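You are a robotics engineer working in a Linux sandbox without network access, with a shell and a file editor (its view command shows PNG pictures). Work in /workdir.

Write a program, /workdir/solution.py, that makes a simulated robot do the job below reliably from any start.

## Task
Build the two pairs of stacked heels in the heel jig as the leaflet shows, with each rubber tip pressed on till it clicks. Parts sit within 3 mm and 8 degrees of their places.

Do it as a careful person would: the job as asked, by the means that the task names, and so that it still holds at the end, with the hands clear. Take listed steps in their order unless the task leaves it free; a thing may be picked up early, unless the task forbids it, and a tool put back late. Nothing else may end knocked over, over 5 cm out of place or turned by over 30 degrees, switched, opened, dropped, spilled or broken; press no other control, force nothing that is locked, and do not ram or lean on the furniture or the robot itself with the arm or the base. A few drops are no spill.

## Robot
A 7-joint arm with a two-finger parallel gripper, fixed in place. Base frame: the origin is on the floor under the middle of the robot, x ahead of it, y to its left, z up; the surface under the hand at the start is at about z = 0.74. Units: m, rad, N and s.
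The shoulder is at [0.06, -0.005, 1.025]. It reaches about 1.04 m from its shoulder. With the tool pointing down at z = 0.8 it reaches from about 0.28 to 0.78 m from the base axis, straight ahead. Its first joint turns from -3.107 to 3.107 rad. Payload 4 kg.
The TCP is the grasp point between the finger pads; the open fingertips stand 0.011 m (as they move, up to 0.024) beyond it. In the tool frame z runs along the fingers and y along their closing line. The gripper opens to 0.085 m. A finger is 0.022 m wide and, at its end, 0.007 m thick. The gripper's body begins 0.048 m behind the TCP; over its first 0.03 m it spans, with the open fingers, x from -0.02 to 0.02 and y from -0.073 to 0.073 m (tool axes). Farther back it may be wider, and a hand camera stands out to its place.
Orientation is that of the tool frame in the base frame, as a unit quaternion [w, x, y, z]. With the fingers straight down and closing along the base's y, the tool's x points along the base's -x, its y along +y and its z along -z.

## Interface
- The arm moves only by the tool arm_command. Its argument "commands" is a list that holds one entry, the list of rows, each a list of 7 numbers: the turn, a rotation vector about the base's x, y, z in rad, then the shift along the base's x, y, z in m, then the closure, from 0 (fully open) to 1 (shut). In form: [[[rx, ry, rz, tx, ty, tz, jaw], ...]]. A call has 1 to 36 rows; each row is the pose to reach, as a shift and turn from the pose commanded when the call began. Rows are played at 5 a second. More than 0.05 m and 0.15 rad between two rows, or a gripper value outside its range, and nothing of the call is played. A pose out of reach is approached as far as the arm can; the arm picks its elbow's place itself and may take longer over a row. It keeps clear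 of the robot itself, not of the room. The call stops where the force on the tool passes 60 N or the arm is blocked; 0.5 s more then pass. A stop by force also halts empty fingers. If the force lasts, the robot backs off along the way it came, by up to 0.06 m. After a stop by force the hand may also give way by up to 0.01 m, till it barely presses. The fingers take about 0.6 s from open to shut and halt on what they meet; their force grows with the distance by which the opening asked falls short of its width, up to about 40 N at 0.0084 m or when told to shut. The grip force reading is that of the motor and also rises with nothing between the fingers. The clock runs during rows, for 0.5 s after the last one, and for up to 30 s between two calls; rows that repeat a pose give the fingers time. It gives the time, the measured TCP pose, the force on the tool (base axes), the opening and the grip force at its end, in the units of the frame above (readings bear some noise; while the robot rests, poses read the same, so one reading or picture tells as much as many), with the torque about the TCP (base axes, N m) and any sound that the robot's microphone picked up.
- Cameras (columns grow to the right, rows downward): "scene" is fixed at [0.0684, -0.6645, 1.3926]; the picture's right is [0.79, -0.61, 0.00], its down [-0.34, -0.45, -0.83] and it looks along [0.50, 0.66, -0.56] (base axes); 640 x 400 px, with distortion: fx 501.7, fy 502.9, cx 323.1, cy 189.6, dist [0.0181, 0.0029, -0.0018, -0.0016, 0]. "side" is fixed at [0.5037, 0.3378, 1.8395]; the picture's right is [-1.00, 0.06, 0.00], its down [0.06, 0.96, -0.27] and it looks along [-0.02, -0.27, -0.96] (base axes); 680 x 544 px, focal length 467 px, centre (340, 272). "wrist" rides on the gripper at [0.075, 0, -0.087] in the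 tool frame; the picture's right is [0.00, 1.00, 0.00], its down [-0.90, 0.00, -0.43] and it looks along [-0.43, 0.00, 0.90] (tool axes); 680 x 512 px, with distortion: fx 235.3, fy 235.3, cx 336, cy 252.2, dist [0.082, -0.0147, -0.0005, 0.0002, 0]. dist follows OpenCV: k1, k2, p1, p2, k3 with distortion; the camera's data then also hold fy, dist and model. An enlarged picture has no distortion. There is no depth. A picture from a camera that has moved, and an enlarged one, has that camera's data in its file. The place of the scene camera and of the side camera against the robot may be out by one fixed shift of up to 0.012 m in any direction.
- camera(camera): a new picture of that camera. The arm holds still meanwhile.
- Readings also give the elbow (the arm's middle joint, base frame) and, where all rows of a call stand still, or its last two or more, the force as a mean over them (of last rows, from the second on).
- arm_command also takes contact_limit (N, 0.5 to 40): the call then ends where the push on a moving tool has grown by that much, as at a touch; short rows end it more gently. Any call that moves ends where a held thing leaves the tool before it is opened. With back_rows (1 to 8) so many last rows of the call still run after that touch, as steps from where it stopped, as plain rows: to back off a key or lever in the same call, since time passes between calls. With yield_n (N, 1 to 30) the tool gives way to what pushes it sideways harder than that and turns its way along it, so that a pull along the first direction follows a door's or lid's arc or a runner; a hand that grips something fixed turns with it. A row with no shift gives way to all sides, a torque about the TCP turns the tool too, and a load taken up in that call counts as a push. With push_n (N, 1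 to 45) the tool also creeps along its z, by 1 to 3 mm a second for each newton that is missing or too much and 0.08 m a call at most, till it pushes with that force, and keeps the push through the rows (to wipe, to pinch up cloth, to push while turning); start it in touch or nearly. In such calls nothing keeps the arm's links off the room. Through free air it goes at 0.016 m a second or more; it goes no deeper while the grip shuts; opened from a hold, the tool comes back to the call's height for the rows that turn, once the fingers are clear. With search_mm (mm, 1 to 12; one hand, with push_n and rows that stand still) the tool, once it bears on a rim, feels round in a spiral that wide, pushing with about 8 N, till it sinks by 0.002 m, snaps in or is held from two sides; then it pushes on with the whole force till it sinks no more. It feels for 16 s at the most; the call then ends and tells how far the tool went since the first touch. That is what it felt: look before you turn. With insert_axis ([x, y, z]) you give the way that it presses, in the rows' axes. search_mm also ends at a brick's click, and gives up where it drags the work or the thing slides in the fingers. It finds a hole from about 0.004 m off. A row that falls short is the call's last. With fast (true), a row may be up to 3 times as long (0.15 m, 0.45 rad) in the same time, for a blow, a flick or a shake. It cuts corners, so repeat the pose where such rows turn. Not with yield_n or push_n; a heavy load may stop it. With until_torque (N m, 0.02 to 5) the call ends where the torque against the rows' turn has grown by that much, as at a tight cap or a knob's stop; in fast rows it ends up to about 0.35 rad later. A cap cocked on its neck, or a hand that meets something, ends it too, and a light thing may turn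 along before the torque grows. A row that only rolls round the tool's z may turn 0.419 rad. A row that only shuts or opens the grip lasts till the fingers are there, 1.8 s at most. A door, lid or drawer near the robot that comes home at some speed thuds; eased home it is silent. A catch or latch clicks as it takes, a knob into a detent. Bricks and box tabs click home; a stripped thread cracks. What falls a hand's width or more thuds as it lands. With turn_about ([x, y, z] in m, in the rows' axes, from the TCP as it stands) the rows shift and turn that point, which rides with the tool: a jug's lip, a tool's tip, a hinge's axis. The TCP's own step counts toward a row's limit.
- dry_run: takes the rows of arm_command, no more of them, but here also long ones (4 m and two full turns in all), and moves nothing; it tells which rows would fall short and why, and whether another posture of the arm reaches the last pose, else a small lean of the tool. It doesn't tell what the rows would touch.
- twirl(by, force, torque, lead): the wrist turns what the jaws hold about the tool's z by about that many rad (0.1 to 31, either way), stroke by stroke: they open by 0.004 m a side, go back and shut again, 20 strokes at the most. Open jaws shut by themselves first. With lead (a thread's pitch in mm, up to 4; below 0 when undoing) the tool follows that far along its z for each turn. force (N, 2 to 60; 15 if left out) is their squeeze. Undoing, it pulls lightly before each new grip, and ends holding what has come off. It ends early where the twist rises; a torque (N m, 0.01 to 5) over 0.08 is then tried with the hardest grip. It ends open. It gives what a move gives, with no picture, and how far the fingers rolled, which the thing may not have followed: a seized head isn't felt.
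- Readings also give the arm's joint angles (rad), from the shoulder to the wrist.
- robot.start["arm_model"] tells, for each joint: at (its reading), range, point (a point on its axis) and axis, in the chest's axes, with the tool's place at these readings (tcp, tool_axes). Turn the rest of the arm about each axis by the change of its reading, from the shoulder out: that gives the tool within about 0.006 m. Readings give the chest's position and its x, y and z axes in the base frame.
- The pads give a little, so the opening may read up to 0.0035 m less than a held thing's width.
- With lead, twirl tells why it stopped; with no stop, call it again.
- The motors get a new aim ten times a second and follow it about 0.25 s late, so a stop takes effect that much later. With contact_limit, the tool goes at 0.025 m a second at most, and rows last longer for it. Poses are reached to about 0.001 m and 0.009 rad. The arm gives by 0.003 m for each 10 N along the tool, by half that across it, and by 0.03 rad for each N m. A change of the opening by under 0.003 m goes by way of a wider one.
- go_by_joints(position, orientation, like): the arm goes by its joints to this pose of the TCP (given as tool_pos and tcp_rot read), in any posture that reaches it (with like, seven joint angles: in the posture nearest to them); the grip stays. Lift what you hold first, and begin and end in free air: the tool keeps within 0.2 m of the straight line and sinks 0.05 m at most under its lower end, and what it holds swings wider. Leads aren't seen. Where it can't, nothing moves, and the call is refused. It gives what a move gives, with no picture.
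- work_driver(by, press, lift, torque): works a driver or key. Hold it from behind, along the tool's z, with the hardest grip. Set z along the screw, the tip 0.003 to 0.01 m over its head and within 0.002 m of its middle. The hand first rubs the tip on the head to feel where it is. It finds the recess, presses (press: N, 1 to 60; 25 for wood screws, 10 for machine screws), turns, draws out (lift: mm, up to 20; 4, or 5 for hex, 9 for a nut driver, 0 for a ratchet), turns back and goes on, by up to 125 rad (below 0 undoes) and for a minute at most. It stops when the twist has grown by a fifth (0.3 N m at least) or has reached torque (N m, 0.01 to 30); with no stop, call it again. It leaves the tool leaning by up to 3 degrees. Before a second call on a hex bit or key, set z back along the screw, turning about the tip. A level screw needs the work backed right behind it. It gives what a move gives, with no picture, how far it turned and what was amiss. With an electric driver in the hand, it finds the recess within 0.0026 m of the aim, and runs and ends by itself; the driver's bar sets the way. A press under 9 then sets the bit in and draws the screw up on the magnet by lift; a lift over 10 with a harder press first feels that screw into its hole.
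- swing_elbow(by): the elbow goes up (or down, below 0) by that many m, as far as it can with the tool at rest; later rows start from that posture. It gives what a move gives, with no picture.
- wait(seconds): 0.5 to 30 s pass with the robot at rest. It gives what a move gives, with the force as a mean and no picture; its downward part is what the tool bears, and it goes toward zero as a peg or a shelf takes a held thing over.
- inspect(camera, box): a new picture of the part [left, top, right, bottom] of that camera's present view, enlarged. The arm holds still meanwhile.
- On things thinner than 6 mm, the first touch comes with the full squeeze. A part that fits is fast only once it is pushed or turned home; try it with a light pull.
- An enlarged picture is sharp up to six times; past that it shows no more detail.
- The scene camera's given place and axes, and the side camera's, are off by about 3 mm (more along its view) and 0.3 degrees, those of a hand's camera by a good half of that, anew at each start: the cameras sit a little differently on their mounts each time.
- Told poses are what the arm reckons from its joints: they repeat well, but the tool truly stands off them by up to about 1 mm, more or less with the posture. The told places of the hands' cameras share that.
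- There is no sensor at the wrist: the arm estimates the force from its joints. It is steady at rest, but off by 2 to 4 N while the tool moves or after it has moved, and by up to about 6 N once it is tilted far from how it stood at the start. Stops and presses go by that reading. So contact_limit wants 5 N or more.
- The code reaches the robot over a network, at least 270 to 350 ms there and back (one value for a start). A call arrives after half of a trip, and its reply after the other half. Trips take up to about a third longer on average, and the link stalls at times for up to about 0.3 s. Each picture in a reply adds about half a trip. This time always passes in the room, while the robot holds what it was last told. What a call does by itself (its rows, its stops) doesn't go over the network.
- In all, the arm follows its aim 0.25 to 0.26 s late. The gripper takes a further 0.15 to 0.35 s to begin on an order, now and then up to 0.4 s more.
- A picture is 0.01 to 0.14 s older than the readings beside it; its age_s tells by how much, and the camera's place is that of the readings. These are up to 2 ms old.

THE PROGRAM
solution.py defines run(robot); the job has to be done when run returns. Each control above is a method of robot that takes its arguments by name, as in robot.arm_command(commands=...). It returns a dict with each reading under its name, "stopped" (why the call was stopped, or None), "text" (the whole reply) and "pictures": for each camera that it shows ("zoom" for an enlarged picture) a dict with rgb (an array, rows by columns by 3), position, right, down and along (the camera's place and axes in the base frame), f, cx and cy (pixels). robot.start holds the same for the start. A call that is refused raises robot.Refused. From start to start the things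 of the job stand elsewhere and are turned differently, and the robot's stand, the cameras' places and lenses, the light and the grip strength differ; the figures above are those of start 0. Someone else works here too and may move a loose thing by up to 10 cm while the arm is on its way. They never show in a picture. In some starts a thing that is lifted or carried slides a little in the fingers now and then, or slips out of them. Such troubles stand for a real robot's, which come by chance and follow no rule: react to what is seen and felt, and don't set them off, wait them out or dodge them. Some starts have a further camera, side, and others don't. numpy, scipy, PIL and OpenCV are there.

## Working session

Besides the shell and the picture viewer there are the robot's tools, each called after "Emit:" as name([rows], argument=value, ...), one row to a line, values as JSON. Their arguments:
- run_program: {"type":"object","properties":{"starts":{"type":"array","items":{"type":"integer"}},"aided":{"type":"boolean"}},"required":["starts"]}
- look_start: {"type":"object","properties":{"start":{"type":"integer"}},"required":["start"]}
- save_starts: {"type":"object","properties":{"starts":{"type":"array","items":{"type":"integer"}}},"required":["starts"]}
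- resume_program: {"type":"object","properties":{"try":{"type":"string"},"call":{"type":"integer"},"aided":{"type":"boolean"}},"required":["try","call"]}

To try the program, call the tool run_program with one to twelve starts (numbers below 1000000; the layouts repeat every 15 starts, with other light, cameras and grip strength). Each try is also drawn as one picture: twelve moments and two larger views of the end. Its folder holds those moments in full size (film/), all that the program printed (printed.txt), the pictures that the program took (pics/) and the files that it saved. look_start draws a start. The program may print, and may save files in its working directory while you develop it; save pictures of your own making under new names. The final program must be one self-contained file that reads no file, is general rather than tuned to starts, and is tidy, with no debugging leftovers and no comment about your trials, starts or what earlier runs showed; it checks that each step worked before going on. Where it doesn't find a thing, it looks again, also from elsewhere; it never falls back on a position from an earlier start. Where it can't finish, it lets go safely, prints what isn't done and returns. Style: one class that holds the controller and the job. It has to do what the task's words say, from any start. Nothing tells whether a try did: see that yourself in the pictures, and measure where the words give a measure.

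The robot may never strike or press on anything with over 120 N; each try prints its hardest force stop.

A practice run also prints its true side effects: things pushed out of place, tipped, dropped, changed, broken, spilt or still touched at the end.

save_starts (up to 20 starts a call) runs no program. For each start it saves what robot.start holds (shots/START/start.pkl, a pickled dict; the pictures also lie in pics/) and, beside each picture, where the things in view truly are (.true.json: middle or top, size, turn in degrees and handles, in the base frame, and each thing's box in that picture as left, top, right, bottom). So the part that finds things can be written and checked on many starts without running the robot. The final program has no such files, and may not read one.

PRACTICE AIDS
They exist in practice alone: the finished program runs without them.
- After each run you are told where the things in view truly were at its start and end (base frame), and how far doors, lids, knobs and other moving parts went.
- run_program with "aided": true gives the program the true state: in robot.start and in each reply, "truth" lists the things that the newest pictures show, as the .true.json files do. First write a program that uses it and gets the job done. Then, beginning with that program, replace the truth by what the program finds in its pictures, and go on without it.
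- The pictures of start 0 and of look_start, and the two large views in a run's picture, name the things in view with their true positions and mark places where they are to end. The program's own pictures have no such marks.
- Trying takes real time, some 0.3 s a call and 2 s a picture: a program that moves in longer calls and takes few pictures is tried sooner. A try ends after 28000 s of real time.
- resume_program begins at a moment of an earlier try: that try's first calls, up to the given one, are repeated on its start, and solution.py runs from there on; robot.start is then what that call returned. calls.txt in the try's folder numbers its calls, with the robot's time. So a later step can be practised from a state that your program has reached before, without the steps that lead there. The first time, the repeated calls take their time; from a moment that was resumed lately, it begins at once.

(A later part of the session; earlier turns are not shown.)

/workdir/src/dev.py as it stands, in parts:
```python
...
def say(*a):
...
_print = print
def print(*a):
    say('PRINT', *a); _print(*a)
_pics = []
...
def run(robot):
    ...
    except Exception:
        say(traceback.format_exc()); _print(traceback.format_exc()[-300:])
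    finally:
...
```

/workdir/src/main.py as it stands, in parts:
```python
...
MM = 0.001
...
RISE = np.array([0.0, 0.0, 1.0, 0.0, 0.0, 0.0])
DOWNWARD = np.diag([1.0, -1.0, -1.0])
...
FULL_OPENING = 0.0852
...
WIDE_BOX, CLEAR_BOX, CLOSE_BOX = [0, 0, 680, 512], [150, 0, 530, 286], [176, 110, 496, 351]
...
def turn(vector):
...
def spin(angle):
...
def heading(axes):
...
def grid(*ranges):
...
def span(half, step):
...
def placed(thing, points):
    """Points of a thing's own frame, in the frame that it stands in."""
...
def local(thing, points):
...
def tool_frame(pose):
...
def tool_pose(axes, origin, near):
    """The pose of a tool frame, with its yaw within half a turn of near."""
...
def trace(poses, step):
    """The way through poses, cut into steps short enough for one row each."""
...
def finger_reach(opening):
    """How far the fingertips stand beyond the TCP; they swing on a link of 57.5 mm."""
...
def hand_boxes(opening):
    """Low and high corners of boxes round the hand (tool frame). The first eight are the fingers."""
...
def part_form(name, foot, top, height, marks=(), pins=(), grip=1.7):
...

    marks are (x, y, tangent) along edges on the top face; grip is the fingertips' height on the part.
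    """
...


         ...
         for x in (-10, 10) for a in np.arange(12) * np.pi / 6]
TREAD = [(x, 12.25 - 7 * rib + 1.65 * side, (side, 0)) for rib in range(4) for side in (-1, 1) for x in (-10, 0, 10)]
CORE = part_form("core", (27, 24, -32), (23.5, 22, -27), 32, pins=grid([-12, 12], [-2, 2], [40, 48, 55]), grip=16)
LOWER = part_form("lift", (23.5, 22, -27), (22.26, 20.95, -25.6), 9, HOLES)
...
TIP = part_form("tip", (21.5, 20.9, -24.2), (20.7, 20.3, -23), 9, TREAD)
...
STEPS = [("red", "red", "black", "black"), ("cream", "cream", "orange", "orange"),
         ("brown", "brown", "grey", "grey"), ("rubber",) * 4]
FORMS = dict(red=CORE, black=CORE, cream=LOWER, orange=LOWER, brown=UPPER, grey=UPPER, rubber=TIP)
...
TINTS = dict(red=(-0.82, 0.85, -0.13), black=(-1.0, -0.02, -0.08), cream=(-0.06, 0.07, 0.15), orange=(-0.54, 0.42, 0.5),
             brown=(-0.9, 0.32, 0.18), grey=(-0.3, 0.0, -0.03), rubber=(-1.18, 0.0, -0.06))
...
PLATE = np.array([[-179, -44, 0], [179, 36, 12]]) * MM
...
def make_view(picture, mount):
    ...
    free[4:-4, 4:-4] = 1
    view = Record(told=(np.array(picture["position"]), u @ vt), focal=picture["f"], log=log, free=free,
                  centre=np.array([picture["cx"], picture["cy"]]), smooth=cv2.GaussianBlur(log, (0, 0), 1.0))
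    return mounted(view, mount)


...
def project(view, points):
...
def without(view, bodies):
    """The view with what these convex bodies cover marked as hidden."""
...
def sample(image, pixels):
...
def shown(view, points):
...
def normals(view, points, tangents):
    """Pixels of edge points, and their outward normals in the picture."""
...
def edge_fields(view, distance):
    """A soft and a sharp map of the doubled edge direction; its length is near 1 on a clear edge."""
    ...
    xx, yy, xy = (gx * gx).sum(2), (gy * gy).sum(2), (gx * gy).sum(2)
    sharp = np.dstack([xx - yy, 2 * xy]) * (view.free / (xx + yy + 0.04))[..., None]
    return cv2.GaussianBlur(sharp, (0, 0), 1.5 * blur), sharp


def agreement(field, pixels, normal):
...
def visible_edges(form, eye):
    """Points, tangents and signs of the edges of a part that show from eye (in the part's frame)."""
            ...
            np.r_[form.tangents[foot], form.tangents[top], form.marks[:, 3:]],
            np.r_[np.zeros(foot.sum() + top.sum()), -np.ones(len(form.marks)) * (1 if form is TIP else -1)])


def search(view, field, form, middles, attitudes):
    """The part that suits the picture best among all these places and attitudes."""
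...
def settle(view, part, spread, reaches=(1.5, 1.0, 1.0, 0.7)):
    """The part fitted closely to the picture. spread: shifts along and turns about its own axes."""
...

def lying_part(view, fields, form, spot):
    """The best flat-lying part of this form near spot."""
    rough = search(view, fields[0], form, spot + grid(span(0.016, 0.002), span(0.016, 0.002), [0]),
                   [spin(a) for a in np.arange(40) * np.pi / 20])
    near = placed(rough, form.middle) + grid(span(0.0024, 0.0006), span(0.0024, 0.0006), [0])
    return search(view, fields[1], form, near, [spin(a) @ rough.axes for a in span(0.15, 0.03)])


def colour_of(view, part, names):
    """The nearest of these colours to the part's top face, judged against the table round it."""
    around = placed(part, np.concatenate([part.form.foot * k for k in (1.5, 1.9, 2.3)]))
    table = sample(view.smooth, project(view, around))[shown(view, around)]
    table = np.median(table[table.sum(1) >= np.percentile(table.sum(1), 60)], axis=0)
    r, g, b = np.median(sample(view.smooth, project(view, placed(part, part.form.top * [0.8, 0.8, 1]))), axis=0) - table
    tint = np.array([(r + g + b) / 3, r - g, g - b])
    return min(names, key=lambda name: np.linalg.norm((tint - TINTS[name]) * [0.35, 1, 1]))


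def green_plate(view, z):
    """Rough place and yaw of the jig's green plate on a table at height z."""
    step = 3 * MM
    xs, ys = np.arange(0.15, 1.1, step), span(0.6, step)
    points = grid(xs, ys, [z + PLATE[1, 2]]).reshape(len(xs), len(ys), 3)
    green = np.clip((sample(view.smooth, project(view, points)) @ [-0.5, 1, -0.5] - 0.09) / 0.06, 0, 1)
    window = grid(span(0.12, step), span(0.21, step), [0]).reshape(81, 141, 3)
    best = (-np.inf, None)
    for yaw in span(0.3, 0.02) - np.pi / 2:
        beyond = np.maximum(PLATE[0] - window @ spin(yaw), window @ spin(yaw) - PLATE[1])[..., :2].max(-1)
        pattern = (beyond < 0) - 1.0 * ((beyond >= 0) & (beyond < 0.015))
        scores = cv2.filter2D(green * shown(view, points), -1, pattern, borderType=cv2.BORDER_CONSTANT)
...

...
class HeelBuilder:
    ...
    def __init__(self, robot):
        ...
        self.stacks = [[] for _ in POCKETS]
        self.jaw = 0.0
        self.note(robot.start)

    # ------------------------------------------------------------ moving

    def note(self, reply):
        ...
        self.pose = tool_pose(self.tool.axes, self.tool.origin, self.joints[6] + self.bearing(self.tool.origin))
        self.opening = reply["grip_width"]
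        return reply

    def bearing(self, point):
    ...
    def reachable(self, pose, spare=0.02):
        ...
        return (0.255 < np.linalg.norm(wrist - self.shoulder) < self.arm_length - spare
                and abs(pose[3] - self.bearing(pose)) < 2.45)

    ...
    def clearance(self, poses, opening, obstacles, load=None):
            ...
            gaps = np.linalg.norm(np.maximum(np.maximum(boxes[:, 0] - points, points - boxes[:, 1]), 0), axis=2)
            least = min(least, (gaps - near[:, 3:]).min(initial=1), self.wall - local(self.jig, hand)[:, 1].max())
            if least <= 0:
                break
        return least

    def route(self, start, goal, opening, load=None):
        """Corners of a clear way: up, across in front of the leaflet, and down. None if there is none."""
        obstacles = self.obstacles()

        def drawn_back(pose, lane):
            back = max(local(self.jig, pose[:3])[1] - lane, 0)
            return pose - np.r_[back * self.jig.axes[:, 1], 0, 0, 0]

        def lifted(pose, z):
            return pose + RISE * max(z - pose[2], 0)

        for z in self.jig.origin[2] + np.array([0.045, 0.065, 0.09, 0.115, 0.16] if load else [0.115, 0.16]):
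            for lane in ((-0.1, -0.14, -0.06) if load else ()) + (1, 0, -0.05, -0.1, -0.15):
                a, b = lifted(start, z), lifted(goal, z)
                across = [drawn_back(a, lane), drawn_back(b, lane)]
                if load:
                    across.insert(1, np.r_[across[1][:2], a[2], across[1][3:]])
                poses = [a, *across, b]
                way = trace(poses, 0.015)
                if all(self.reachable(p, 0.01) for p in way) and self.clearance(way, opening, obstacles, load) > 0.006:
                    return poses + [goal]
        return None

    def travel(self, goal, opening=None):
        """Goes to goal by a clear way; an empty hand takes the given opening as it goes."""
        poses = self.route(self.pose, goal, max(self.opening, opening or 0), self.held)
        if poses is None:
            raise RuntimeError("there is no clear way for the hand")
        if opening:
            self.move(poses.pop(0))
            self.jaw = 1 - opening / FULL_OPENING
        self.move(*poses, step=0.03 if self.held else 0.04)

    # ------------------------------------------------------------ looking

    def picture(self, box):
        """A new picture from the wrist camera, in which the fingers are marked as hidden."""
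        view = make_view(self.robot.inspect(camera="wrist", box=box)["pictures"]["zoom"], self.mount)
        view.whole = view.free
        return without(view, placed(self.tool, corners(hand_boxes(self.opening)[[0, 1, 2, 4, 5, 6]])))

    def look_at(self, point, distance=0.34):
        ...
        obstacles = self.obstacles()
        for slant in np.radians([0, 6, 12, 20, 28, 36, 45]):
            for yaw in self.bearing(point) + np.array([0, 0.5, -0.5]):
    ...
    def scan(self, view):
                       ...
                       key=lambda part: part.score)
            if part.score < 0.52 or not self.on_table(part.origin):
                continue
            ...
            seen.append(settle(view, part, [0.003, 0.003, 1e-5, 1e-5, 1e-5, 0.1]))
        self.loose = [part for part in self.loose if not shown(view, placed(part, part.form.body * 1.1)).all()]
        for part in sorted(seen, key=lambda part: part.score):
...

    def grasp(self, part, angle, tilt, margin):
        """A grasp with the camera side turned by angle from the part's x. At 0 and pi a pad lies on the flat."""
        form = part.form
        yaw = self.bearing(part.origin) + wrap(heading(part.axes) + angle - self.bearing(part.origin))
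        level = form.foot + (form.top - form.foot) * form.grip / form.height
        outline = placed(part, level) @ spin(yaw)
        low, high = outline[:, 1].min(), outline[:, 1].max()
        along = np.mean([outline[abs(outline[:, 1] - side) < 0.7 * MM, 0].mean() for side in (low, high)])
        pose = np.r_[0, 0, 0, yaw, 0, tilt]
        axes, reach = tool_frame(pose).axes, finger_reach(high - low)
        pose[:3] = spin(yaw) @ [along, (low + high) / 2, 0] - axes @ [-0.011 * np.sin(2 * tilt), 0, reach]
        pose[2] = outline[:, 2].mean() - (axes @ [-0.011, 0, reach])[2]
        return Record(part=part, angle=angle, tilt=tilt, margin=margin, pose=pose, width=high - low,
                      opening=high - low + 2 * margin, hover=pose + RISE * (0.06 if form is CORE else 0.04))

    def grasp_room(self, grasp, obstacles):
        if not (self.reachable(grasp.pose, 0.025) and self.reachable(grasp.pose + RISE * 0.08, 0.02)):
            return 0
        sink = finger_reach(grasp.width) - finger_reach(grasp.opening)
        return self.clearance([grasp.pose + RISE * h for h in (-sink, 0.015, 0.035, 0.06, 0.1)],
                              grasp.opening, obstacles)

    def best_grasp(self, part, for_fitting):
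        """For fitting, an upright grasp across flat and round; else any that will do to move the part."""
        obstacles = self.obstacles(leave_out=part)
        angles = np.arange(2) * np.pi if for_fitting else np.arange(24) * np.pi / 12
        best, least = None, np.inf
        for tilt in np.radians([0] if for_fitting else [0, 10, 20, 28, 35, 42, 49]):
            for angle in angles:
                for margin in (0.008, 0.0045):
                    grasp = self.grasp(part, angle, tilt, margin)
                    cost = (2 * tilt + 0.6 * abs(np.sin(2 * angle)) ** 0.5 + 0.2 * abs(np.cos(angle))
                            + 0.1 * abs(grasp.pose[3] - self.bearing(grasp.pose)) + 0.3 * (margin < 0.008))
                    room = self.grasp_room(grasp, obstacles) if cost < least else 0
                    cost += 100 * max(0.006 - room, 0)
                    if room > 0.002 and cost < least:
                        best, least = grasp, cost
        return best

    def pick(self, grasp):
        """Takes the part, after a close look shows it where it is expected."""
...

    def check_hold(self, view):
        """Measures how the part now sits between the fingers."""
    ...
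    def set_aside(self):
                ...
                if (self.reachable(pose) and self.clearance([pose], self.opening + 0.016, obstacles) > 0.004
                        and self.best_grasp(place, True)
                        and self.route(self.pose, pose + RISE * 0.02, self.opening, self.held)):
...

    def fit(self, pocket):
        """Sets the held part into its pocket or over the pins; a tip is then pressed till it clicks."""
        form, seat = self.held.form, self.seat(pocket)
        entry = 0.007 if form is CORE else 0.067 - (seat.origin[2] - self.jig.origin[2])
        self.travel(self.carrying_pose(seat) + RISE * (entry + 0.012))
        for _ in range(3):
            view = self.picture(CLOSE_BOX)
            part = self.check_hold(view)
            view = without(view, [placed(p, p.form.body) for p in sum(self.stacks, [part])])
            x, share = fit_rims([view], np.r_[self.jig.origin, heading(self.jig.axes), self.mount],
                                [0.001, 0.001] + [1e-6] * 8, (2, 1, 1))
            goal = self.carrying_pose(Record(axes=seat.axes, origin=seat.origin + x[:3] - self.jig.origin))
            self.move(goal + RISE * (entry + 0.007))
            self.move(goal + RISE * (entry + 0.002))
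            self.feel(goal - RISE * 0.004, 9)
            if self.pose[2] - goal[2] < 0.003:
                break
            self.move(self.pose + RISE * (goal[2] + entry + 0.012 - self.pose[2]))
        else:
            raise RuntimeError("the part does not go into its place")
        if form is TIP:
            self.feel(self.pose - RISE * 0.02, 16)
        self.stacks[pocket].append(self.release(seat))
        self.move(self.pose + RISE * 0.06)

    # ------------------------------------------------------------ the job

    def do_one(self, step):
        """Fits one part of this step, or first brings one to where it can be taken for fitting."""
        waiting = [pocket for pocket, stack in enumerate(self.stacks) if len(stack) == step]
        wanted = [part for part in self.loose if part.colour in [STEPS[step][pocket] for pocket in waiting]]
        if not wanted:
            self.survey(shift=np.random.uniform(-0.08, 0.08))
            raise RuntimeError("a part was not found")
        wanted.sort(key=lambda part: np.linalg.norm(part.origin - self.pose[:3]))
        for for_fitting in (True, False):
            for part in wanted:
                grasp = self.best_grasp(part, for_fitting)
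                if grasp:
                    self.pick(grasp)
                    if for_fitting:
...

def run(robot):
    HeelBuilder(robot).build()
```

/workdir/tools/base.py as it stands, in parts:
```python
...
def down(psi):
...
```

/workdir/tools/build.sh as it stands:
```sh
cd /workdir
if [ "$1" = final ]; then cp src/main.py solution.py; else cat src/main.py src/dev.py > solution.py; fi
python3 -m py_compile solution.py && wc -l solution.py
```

View /tmp/a.png

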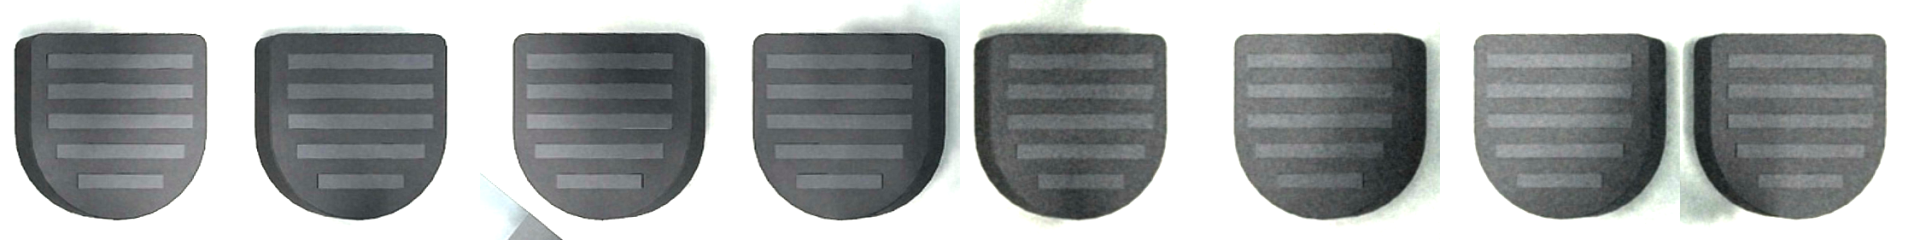

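```bash
cd /workdir; python3 - <<'E'
import re
s=open('src/main.py').read()
def sub(a,b):
    global s
    assert s.count(a)==1,(s.count(a),a)
    s=s.replace(a,b)
def block(start,end,new):
    global s
    i=s.index(start); j=s.index(end,i)
    s=s[:i]+new+s[j:]
sub('''TREAD = [(x, 12.25 - 7 * rib + 1.65 * side, (side, 0)) for rib in range(4) for side in (-1, 1) for x in (-10, 0, 10)]
''','''TREAD = ([(x, 13.7 - 7.02 * rib + 1.6 * side, (side, 0)) for rib in range(5) for side in (-1, 1) for x in (-8, 8)]
         + [(side * half, 13.7 - 7.02 * rib, (0, -side)) for rib, half in enumerate((17, 17, 17, 15)) for side in (-1, 1)])
''')
sub('''-np.ones(len(form.marks)) * (1 if form is TIP else -1)])''','''np.ones(len(form.marks))])''')
sub("marks are (x, y, tangent) along edges on the top face;","marks are (x, y, tangent) along edges on the top face, darker to their left;\n   ")
sub("(xx + yy + 0.04)","(xx + yy + 0.022)")
block("def lying_part(","def green_plate(",'''def lying_part(view, fields, form, spot):
    """The best flat-lying part of this form near spot."""
    rough = search(view, fields[0], form, spot + grid(span(0.016, 0.002), span(0.016, 0.002), [0]),
                   [spin(a) for a in np.arange(40) * np.pi / 20])
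    near = placed(rough, form.middle) + grid(span(0.0024, 0.0006), span(0.0024, 0.0006), [0])
    return search(view, fields[1], form, near, [spin(a) @ rough.axes for a in span(0.15, 0.03)])


def match(view, field, part):
    """How well the part's edges that are in view agree with the picture, up to 1."""
    points, tangents, _ = visible_edges(part.form, local(part, view.eye))
    points = placed(part, points)
    scores = agreement(field, *normals(view, points, tangents @ part.axes.T))
    return scores.sum() / max(shown(view, points).sum(), 0.8 * len(points))


def tint(view, points):
    """Brightness, red over green and green over blue at these points, against the table's."""
    r, g, b = np.moveaxis(sample(view.smooth, project(view, points)) - view.table, -1, 0)
    return np.stack([(r + g + b) / 3, r - g, g - b], -1)


def colour_of(view, part, names):
    """The nearest of these colours to that of the part's top face."""
    seen = np.median(tint(view, placed(part, part.form.top * [0.8, 0.8, 1])), axis=0)
    return min(names, key=lambda name: np.linalg.norm((seen - TINTS[name]) * [0.25, 1, 1]))


''')
sub('''    view = Record(told=(np.array(picture["position"]), u @ vt), focal=picture["f"], log=log, free=free,
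                  centre=np.array([picture["cx"], picture["cy"]]), smooth=cv2.GaussianBlur(log, (0, 0), 1.0))
''','''    smooth = cv2.GaussianBlur(log, (0, 0), 1.0)
    bright = smooth[smooth.min(2) >= np.percentile(smooth.min(2), 75)]
    view = Record(told=(np.array(picture["position"]), u @ vt), focal=picture["f"], log=log, smooth=smooth, free=free,
                  centre=np.array([picture["cx"], picture["cy"]]), table=np.median(bright, axis=0))
''')
sub('''                and abs(pose[3] - self.bearing(pose)) < 2.45)''','''                and abs(pose[3] - self.bearing(pose)) < 2.45 and np.hypot(*pose[:2]) > 0.31)''')
sub('''            least = min(least, (gaps - near[:, 3:]).min(initial=1), self.wall - local(self.jig, hand)[:, 1].max())
            if least <= 0:
                break
''','''            _, back, height = local(self.jig, hand).T
            least = min(least, (gaps - near[:, 3:]).min(initial=1), self.wall - back.max())
            if least <= 0 or height[:8 * len(hand_boxes(opening))].min() < 0:
                return 0
''')
block("    def route(","    def travel(",'''    def route(self, start, goal, opening, load=None):
        """Corners of a clear way: up, back from the leaflet, across, in and down. None if there is none.

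        A load goes low and over as few things as it can, so that it comes to no harm should it slip.
        """
        obstacles, table, known = self.obstacles(), self.jig.origin[2], {}
        others = np.array([part.origin[:2] for part in self.loose] + [[0, 0]])

        def exits(pose, z):
            high = pose + RISE * max(z - pose[2], 0)
            ways = [[high, high]]
            for direction in (-self.jig.axes[:, 1], -spin(self.bearing(pose))[:, 0]):
                for distance in (0.04, 0.08, 0.11, 0.15, 0.2, 0.26):
                    ways.append([high, high + np.r_[distance * direction, 0, 0, 0]])
            return [way + [np.r_[way[1][:2], z, way[1][3:]]] for way in ways] if load else ways

        def cost(poses):
            way = np.array(poses)[:, :3]
            legs = np.linalg.norm(np.diff(way, axis=0), axis=1)
            if not load:
                return legs.sum() + way[:, 2].max()
            points = way[:-1] + np.linspace(0.03, 0.97, 16)[:, None, None] * np.diff(way, axis=0)
            x, y, z = local(self.jig, points).T
            over_part = np.linalg.norm(points[..., None, :2] - others, axis=-1).min(-1).T < 0.045
            over_jig = (abs(x) < PLATE[1, 0] + 0.03) & (y > PLATE[0, 1] - 0.03)
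            return legs @ (30 * z + 3 * over_part + 8 * over_jig + 20 * (y < self.front + 0.045)).mean(1)

        def clear(a, b):
            key = a.tobytes() + b.tobytes()
            if key not in known:
                way = trace([a, b], 0.015)
                known[key] = (all(self.reachable(pose, 0.01) for pose in way)
                              and self.clearance(way, opening, obstacles, load) > 0.004)
            return known[key]

        routes = [out + back[::-1] for z in table + np.array([0.045, 0.065, 0.09, 0.115, 0.16])[0 if load else 3:]
                  for out in exits(start, z) for back in exits(goal, z)]
        for poses in sorted(routes, key=cost):
            legs = sorted(zip(poses, poses[1:]), key=lambda leg: np.linalg.norm(leg[0] - leg[1]))
            if all(clear(a, b) for a, b in legs if abs(a - b).max() > 0):
                return poses + [goal]
        return None

''')
sub("for slant in np.radians([0, 6, 12, 20, 28, 36, 45]):","for slant in np.radians([0, 6, 12, -12, 20, 28, 36, 45]):")
block("            if part.score < 0.52","        self.loose = [part for part in self.loose if not shown",'''            if part.score < 0.35 or not self.on_table(part.origin):
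                continue
            colour = colour_of(view, part, [name for name in FORMS if FORMS[name].name == part.form.name])
            part = settle(view, Record(form=FORMS[colour], colour=colour, axes=part.axes, origin=part.origin),
                          [0.003, 0.003, 1e-5, 1e-5, 1e-5, 0.1], (2, 1.5, 1, 1, 0.7))
            part.score = match(view, fields[1], part)
            if part.score > (0.42 if any(same(part, other) for other in self.loose) else 0.55):
                seen.append(part)
''')
sub('''def green_plate(''','''def same(a, b, distance=0.006):
    return (a.colour == b.colour and np.linalg.norm(a.origin - b.origin) < distance
            and np.linalg.norm(a.axes - b.axes) < 0.25)


def green_plate(''')
block("    def grasp(self","    def check_hold(",'''    def grasp(self, part, angle, tilt, margin):
        """A grasp with the camera side turned by angle from the part's x. At 0 and pi a pad lies on the flat."""
        form = part.form
        outline = (form.foot + (form.top - form.foot) * form.grip / form.height) @ spin(angle)
        low, high = outline[:, 1].min(), outline[:, 1].max()
        along = np.mean([outline[abs(outline[:, 1] - side) < 0.7 * MM, 0].mean() for side in (low, high)])
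        along -= np.clip(0.005 / np.tan(2 * tilt + 1e-6), -0.011, 0.011)
        axes = spin(angle) @ DOWNWARD @ turn([0, tilt, 0])
        corner = np.array([-np.copysign(0.011, tilt), 0, finger_reach(high - low)])
        origin = spin(angle) @ [along, (low + high) / 2, form.grip] - axes @ corner
        pose = tool_pose(part.axes @ axes, placed(part, origin), self.bearing(part.origin))
        return Record(part=part, angle=angle, tilt=tilt, margin=margin, pose=pose, width=high - low,
                      opening=high - low + 2 * margin, hover=pose + RISE * (0.06 if form is CORE else 0.04))

    def grasp_room(self, grasp, obstacles):
        if not (self.reachable(grasp.pose, 0.025) and self.reachable(grasp.pose + RISE * 0.09, 0.015)):
            return 0
        sink = finger_reach(grasp.width) - finger_reach(grasp.opening)
        return self.clearance([grasp.pose + RISE * h for h in (-sink, 0.015, 0.035, 0.06, 0.1)],
                              grasp.opening, obstacles)

    def grasps(self, part, for_fitting):
        """Clear grasps, best first. For fitting they are upright and across flat and round."""
        obstacles, options = self.obstacles(leave_out=part), []
        angles = np.arange(2) * np.pi if for_fitting else np.arange(24) * np.pi / 12
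        tilts = np.radians([0] if for_fitting else [0, 10, 20, 28, 35, 42, 49])
        for angle, tilt, margin in grid(angles, tilts, [0.008, 0.0045]):
            grasp = self.grasp(part, angle, tilt, margin)
            room = self.grasp_room(grasp, obstacles)
            if room > 0.002:
                grasp.cost = (2 * tilt + 0.6 * abs(np.sin(2 * angle)) ** 0.5 + 0.2 * abs(np.cos(angle))
                              + 0.1 * abs(grasp.pose[3] - self.bearing(grasp.pose)) + 0.3 * (margin < 0.008)
                              + 100 * max(0.006 - room, 0) + 0.3 * self.setbacks * self.random.random())
                options.append(grasp)
        return sorted(options, key=lambda grasp: grasp.cost)

    def best_grasp(self, part, for_fitting):
        for grasp in self.grasps(part, for_fitting)[:8]:
            if self.route(self.pose, grasp.hover, grasp.opening):
                return grasp
        return None

    def pick(self, grasp):
        """Takes the part, after a close look shows it where it is expected."""
        self.travel(grasp.hover, grasp.opening)
        self.focus = grasp.part.origin
        self.scan(self.picture(CLOSE_BOX))
        there = [part for part in self.loose if part is not grasp.part and same(part, grasp.part)]
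        if not there:
            raise RuntimeError(f"the {grasp.part.colour} {grasp.part.form.name} is not where it was")
        part = there[0]
        grasp = self.grasp(part, grasp.angle, grasp.tilt, grasp.margin)
        self.move(grasp.pose + RISE * (part.form.height - part.form.grip + 0.008))
        self.feel(grasp.pose, 7)
        if self.pose[2] - grasp.pose[2] > 0.003:
            raise RuntimeError("the fingers met something on the way down")
        self.set_opening(0)
        if abs(self.opening - grasp.width) > 0.005:
            self.set_opening(grasp.opening)
            raise RuntimeError("the fingers did not close on the part")
        self.loose = [other for other in self.loose if other is not part]
        self.held = Record(form=part.form, colour=part.colour, axes=self.tool.axes.T @ part.axes,
                           origin=local(self.tool, part.origin))
        self.held.origin[1] = local(tool_frame(grasp.pose), part.origin)[1]

''')
sub('''        poses = self.route(self.pose, goal, max(self.opening, opening or 0), self.held)
''','''        poses = self.route(self.pose, goal, opening or self.opening, self.held)
''')
sub('''            self.move(poses.pop(0))
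            self.jaw''','''            if poses[0][2] > self.pose[2] + 0.03:
                self.move(poses.pop(0))
            self.jaw''')
sub("and self.best_grasp(place, True)","and self.grasps(place, True)")
sub('''        self.jaw = 0.0
        self.note''','''        self.jaw = 0.0
        self.focus = None
        self.setbacks = 0
        self.random = np.random.default_rng(0)
        self.note''')
sub('''        self.opening = reply["grip_width"]
''','''        self.opening = reply["grip_width"]
        self.clicked |= "snap" in str(reply.get("heard"))
''')
sub('''        self.focus = None
''','''        self.clicked = False
        self.focus = None
''')
block("    def fit(self, pocket)","def run(robot)",'''    def fit(self, pocket):
        """Sets the held part into its pocket or over the pins; a tip is then pressed till it clicks."""
        form, seat = self.held.form, self.seat(pocket)
        entry = 0.007 if form is CORE else 0.067 - (seat.origin[2] - self.jig.origin[2])
        self.travel(self.carrying_pose(seat) + RISE * (entry + 0.012))
        self.clicked = False
        for attempt in range(3):
            view = self.picture(CLOSE_BOX)
            part = self.check_hold(view)
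            view = without(view, [placed(p, p.form.body) for p in sum(self.stacks, [part])])
            x, _ = fit_rims([view], np.r_[self.jig.origin, heading(self.jig.axes), self.mount],
                            [0.001, 0.001] + [1e-6] * 8, (2, 1, 1))
            goal = self.carrying_pose(Record(axes=seat.axes, origin=seat.origin + x[:3] - self.jig.origin))
            self.move(goal + RISE * (entry + 0.007))
            self.move(goal + RISE * (entry + 0.002))
            self.feel(goal - RISE * 0.005, 9 + 2 * attempt)
            if abs(self.pose[2] - goal[2]) < 0.003:
                break
            self.move(self.pose + RISE * (goal[2] + entry + 0.012 - self.pose[2]))
        else:
            raise RuntimeError("the part does not go into its place")
        for force in (16, 30):
            if form is TIP and not self.clicked:
                self.feel(self.pose - RISE * 0.03, force)
        part = self.release(seat)
        self.move(self.pose + RISE * 0.06)
        if self.seated(self.picture(CLOSE_BOX), part):
            self.stacks[pocket].append(part)
        else:
            raise RuntimeError("the part is not seen in its place")

    def seated(self, view, part):
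        """Whether the picture shows the part at its place in the jig."""
        seen = settle(view, part, [0.002, 0.002, 1e-5, 1e-5, 1e-5, 0.05], (2, 1.5, 1, 0.7))
        score = match(view, edge_fields(view, np.linalg.norm(view.eye - part.origin))[1], seen)
        colour = colour_of(view, seen, [part.colour.replace("rubber", "black"), *(set(TINTS) - {"rubber"})])
        say("   seated", part.colour, colour, round(score, 2), round(seen.share, 2), (seen.origin - part.origin) * 1000,
            np.median(tint(view, placed(seen, part.form.top * [0.8, 0.8, 1])), axis=0))
        return score > 0.3 and same(seen, part, 0.0025)

    # ------------------------------------------------------------ the job

    def do_one(self, step):
        """Fits one part of this step, or first brings one to where it can be taken for fitting."""
        waiting = [pocket for pocket, stack in enumerate(self.stacks) if len(stack) == step]
        wanted = [part for part in self.loose if part.colour in [STEPS[step][pocket] for pocket in waiting]]
        if not wanted:
            self.survey(shift=self.random.uniform(-0.08, 0.08))
            raise RuntimeError("a part was not found")
        wanted.sort(key=lambda part: np.linalg.norm(part.origin - self.jig.origin))
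        for for_fitting in (True, False):
            for part in wanted:
                grasp = self.best_grasp(part, for_fitting)
                if grasp:
                    self.pick(grasp)
                    if for_fitting:
                        pockets = [pocket for pocket in waiting if STEPS[step][pocket] == part.colour]
                        self.fit(min(pockets, key=lambda pocket: np.linalg.norm(self.seat(pocket).origin - part.origin)))
                        self.setbacks = 0
                    else:
                        self.set_aside()
                    return
        raise RuntimeError("no grasp")

    def recover(self):
        if self.held and self.opening > 0.02:
            self.set_aside()
        if self.held:
            self.focus = self.pose[:3].copy()
        self.held = None
        self.move(self.pose + RISE * max(self.jig.origin[2] + 0.115 - self.pose[2], 0))
        self.set_opening(FULL_OPENING)
        view = self.look_at(np.r_[self.focus[:2], self.jig.origin[2]])
        if view:
            self.scan(view)

    def build(self):
        self.find_jig()
        self.calibrate()
        self.survey()
        for step in range(len(STEPS)):
            while any(len(stack) == step for stack in self.stacks):
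                try:
                    self.do_one(step)
                except RuntimeError as error:
                    print("Setback:", error)
                    self.setbacks += 1
                    if self.setbacks > 3:
                        raise
                    self.recover()
        self.look_at(self.jig.origin - 0.05 * self.jig.axes[:, 1])


''')
open('src/main.py','w').write(s)
d=open('src/dev.py').read()
d=d.replace("say('PRINT', *a); _print(*a)","say('PRINT', *a); _print(' '.join(map(str, a))[:60])").replace("_print(traceback.format_exc()[-300:])","_print('CRASH', traceback.format_exc()[-70:])")
open('src/dev.py','w').write(d)
E
cat > /tmp/t6.py <<'E'
import sys,time; sys.path.insert(0,'/workdir/tools')
from replay import *
rows=[]
for run in sys.argv[1:]:
    for i,e in enumerate(pics(run)):
        if e['where'][-2] not in ('look_at','pick') or not e['truth']: continue
        b,v,im,e=load(run,i)
        if b.front is None: b.front,b.wall=-0.228,0.202
        b.loose=[]; b.scan(v)
        T=[t for t in e['truth'] if t['centre'][2]<0.77]
        for t in T:
            c=t['name'].split()[0]; f=FORMS[c]; a=spin(np.radians(t['yaw']))
            p=Record(form=f,colour=c,axes=a,origin=np.r_[t['centre'][:2],b.jig.origin[2]]-a@f.middle)
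            m=[q for q in b.loose if same(p,q)]
            vis=shown(v,placed(p,f.body)).mean()
            if m: rows.append((c,m[0].score,*np.median(tint(v,placed(m[0],f.top*[.8,.8,1])),0),np.linalg.norm(m[0].origin-p.origin)*1000))
            elif vis>0.97: print('missed',run,i,c,t['centre'])
        for q in b.loose:
            if not any(t['name'].startswith(q.colour) and np.linalg.norm(placed(q,q.form.middle)[:2]-t['centre'][:2])<0.006 for t in T): print('false',run,i,short(q))
for c in FORMS:
    A=np.array([r[1:] for r in rows if r[0]==c]); print(c,len(A),A.min(0).round(2),np.median(A,0).round(2),A.max(0).round(2))
E
export OMP_NUM_THREADS=1; python3 /tmp/t6.py 008_start0 008_start1 >/tmp/o1 & python3 /tmp/t6.py 008_start2 008_start3; wait; cat /tmp/o1
python3 - <<'E'
import sys,time; sys.path.insert(0,'/workdir/tools')
from replay import *
b,v,im,e=load('008_start0',18); b.setbacks=0; b.random=np.random.default_rng(0); b.held=None
p=[p for p in b.loose if p.colour=='red'][0]
t=time.time(); G=b.grasps(p,False); print(len(G),time.time()-t)
for g in G[:4]:
    t=time.time(); r=b.route(b.pose,g.hover,g.opening); print(np.degrees([g.angle,g.tilt]),g.cost,r and np.array(r),time.time()-t)
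E
```

```text
red 15 [ 0.7  -1.31  0.55 -0.16  0.28] [ 0.86 -1.05  0.83 -0.12  0.89] [ 0.92 -0.58  0.94 -0.07  2.  ]
black 12 [ 0.68 -1.48 -0.08 -0.09  0.2 ] [ 0.84 -1.18 -0.01 -0.06  0.69] [ 0.91 -0.64  0.01 -0.04  2.28]
cream 29 [ 0.63 -0.48  0.06  0.14  0.1 ] [ 0.77 -0.21  0.07  0.15  0.41] [ 0.91 -0.01  0.08  0.17  1.93]
orange 14 [ 0.83 -0.74  0.39  0.37  0.24] [ 0.94 -0.58  0.42  0.46  0.8 ] [ 0.96 -0.41  0.44  0.53  2.22]
brown 20 [ 0.82 -1.14  0.27  0.12  0.39] [ 0.87 -1.08  0.34  0.2   1.77] [ 0.96 -0.82  0.36  0.23  2.13]
grey 20 [ 0.68 -0.66 -0.03 -0.04  0.08] [ 0.81 -0.38 -0.01 -0.02  1.7 ] [ 0.88 -0.29 -0.01 -0.02  2.34]
rubber 52 [ 0.55 -1.49 -0.04 -0.06  0.06] [ 0.9  -1.3  -0.02 -0.05  0.77] [ 0.93 -1.07  0.01 -0.05  2.33]
false 008_start0 22 [brown [ 0.5031 -0.311   0.74  ] yaw 74.4 z [-0.  0.] sc 0.67 sh 0.93]
red 9 [ 0.75 -1.14  0.53 -0.14  0.14] [ 0.86 -1.07  0.84 -0.13  0.35] [ 0.92 -0.59  0.88 -0.06  0.63]
black 12 [ 0.7  -1.4  -0.05 -0.09  0.14] [ 0.83 -1.32 -0.03 -0.06  0.52] [ 0.92 -0.85  0.   -0.04  1.41]
cream 16 [ 0.71 -0.19  0.06  0.13  0.33] [ 0.81 -0.1   0.07  0.15  0.75] [ 0.88 -0.    0.07  0.16  1.09]
orange 19 [ 0.72 -0.77  0.39  0.41  0.03] [ 0.94 -0.58  0.43  0.49  0.29] [ 0.96 -0.47  0.44  0.54  1.04]
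brown 22 [ 0.63 -1.51  0.26  0.11  0.1 ] [ 0.93 -1.    0.32  0.18  0.59] [ 0.97 -0.8   0.36  0.23  0.91]
grey 15 [ 0.55 -0.56 -0.04 -0.04  0.2 ] [ 0.83 -0.33 -0.01 -0.03  0.92] [ 0.91 -0.26  0.   -0.02  1.82]
rubber 27 [ 0.56 -5.18 -0.05 -0.06  0.12] [ 0.91 -1.29 -0.03 -0.05  0.58] [ 0.94 -1.12  0.07 -0.03  4.17]
18 0.21803879737854004
[195.  35.] 1.9619653708110663 [[ 0.6301 -0.1155  0.855   1.5708 -0.0042  0.0014]
 [ 0.6301 -0.1155  0.855   1.5708 -0.0042  0.0014]
 [ 0.7041 -0.344   0.855  -0.0306 -0.      0.6109]
 [ 0.7841 -0.344   0.855  -0.0306 -0.      0.6109]
 [ 0.7841 -0.344   0.8384 -0.0306 -0.      0.6109]] 0.04037880897521973
[210.  35.] 2.0203951272224785 [[ 0.6301 -0.1155  0.855   1.5708 -0.0042  0.0014]
 [ 0.6301 -0.1155  0.855   1.5708 -0.0042  0.0014]
 [ 0.7025 -0.3452  0.855   0.2312 -0.      0.6109]
 [ 0.7825 -0.3452  0.855   0.2312 -0.      0.6109]
 [ 0.7825 -0.3452  0.8379  0.2312 -0.      0.6109]] 0.049996376037597656
[225.  35.] 2.056715965003422 [[ 0.6301 -0.1155  0.855   1.5708 -0.0042  0.0014]
 [ 0.6301 -0.1155  0.855   1.5708 -0.0042  0.0014]
 [ 0.681  -0.2996  0.855   0.493  -0.      0.6109]
 [ 0.7804 -0.3467  0.855   0.493  -0.      0.6109]
 [ 0.7804 -0.3467  0.8379  0.493  -0.      0.6109]] 0.04942035675048828
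[195.  42.] 2.193048229069816 [[ 0.6301 -0.1155  0.855   1.5708 -0.0042  0.0014]
 [ 0.6301 -0.1155  0.855   1.5708 -0.0042  0.0014]
 [ 0.7027 -0.344   0.855  -0.0306 -0.      0.733 ]
 [ 0.7827 -0.344   0.855  -0.0306 -0.      0.733 ]
 [ 0.7827 -0.344   0.8379 -0.0306 -0.      0.733 ]] 0.0432887077331543
```

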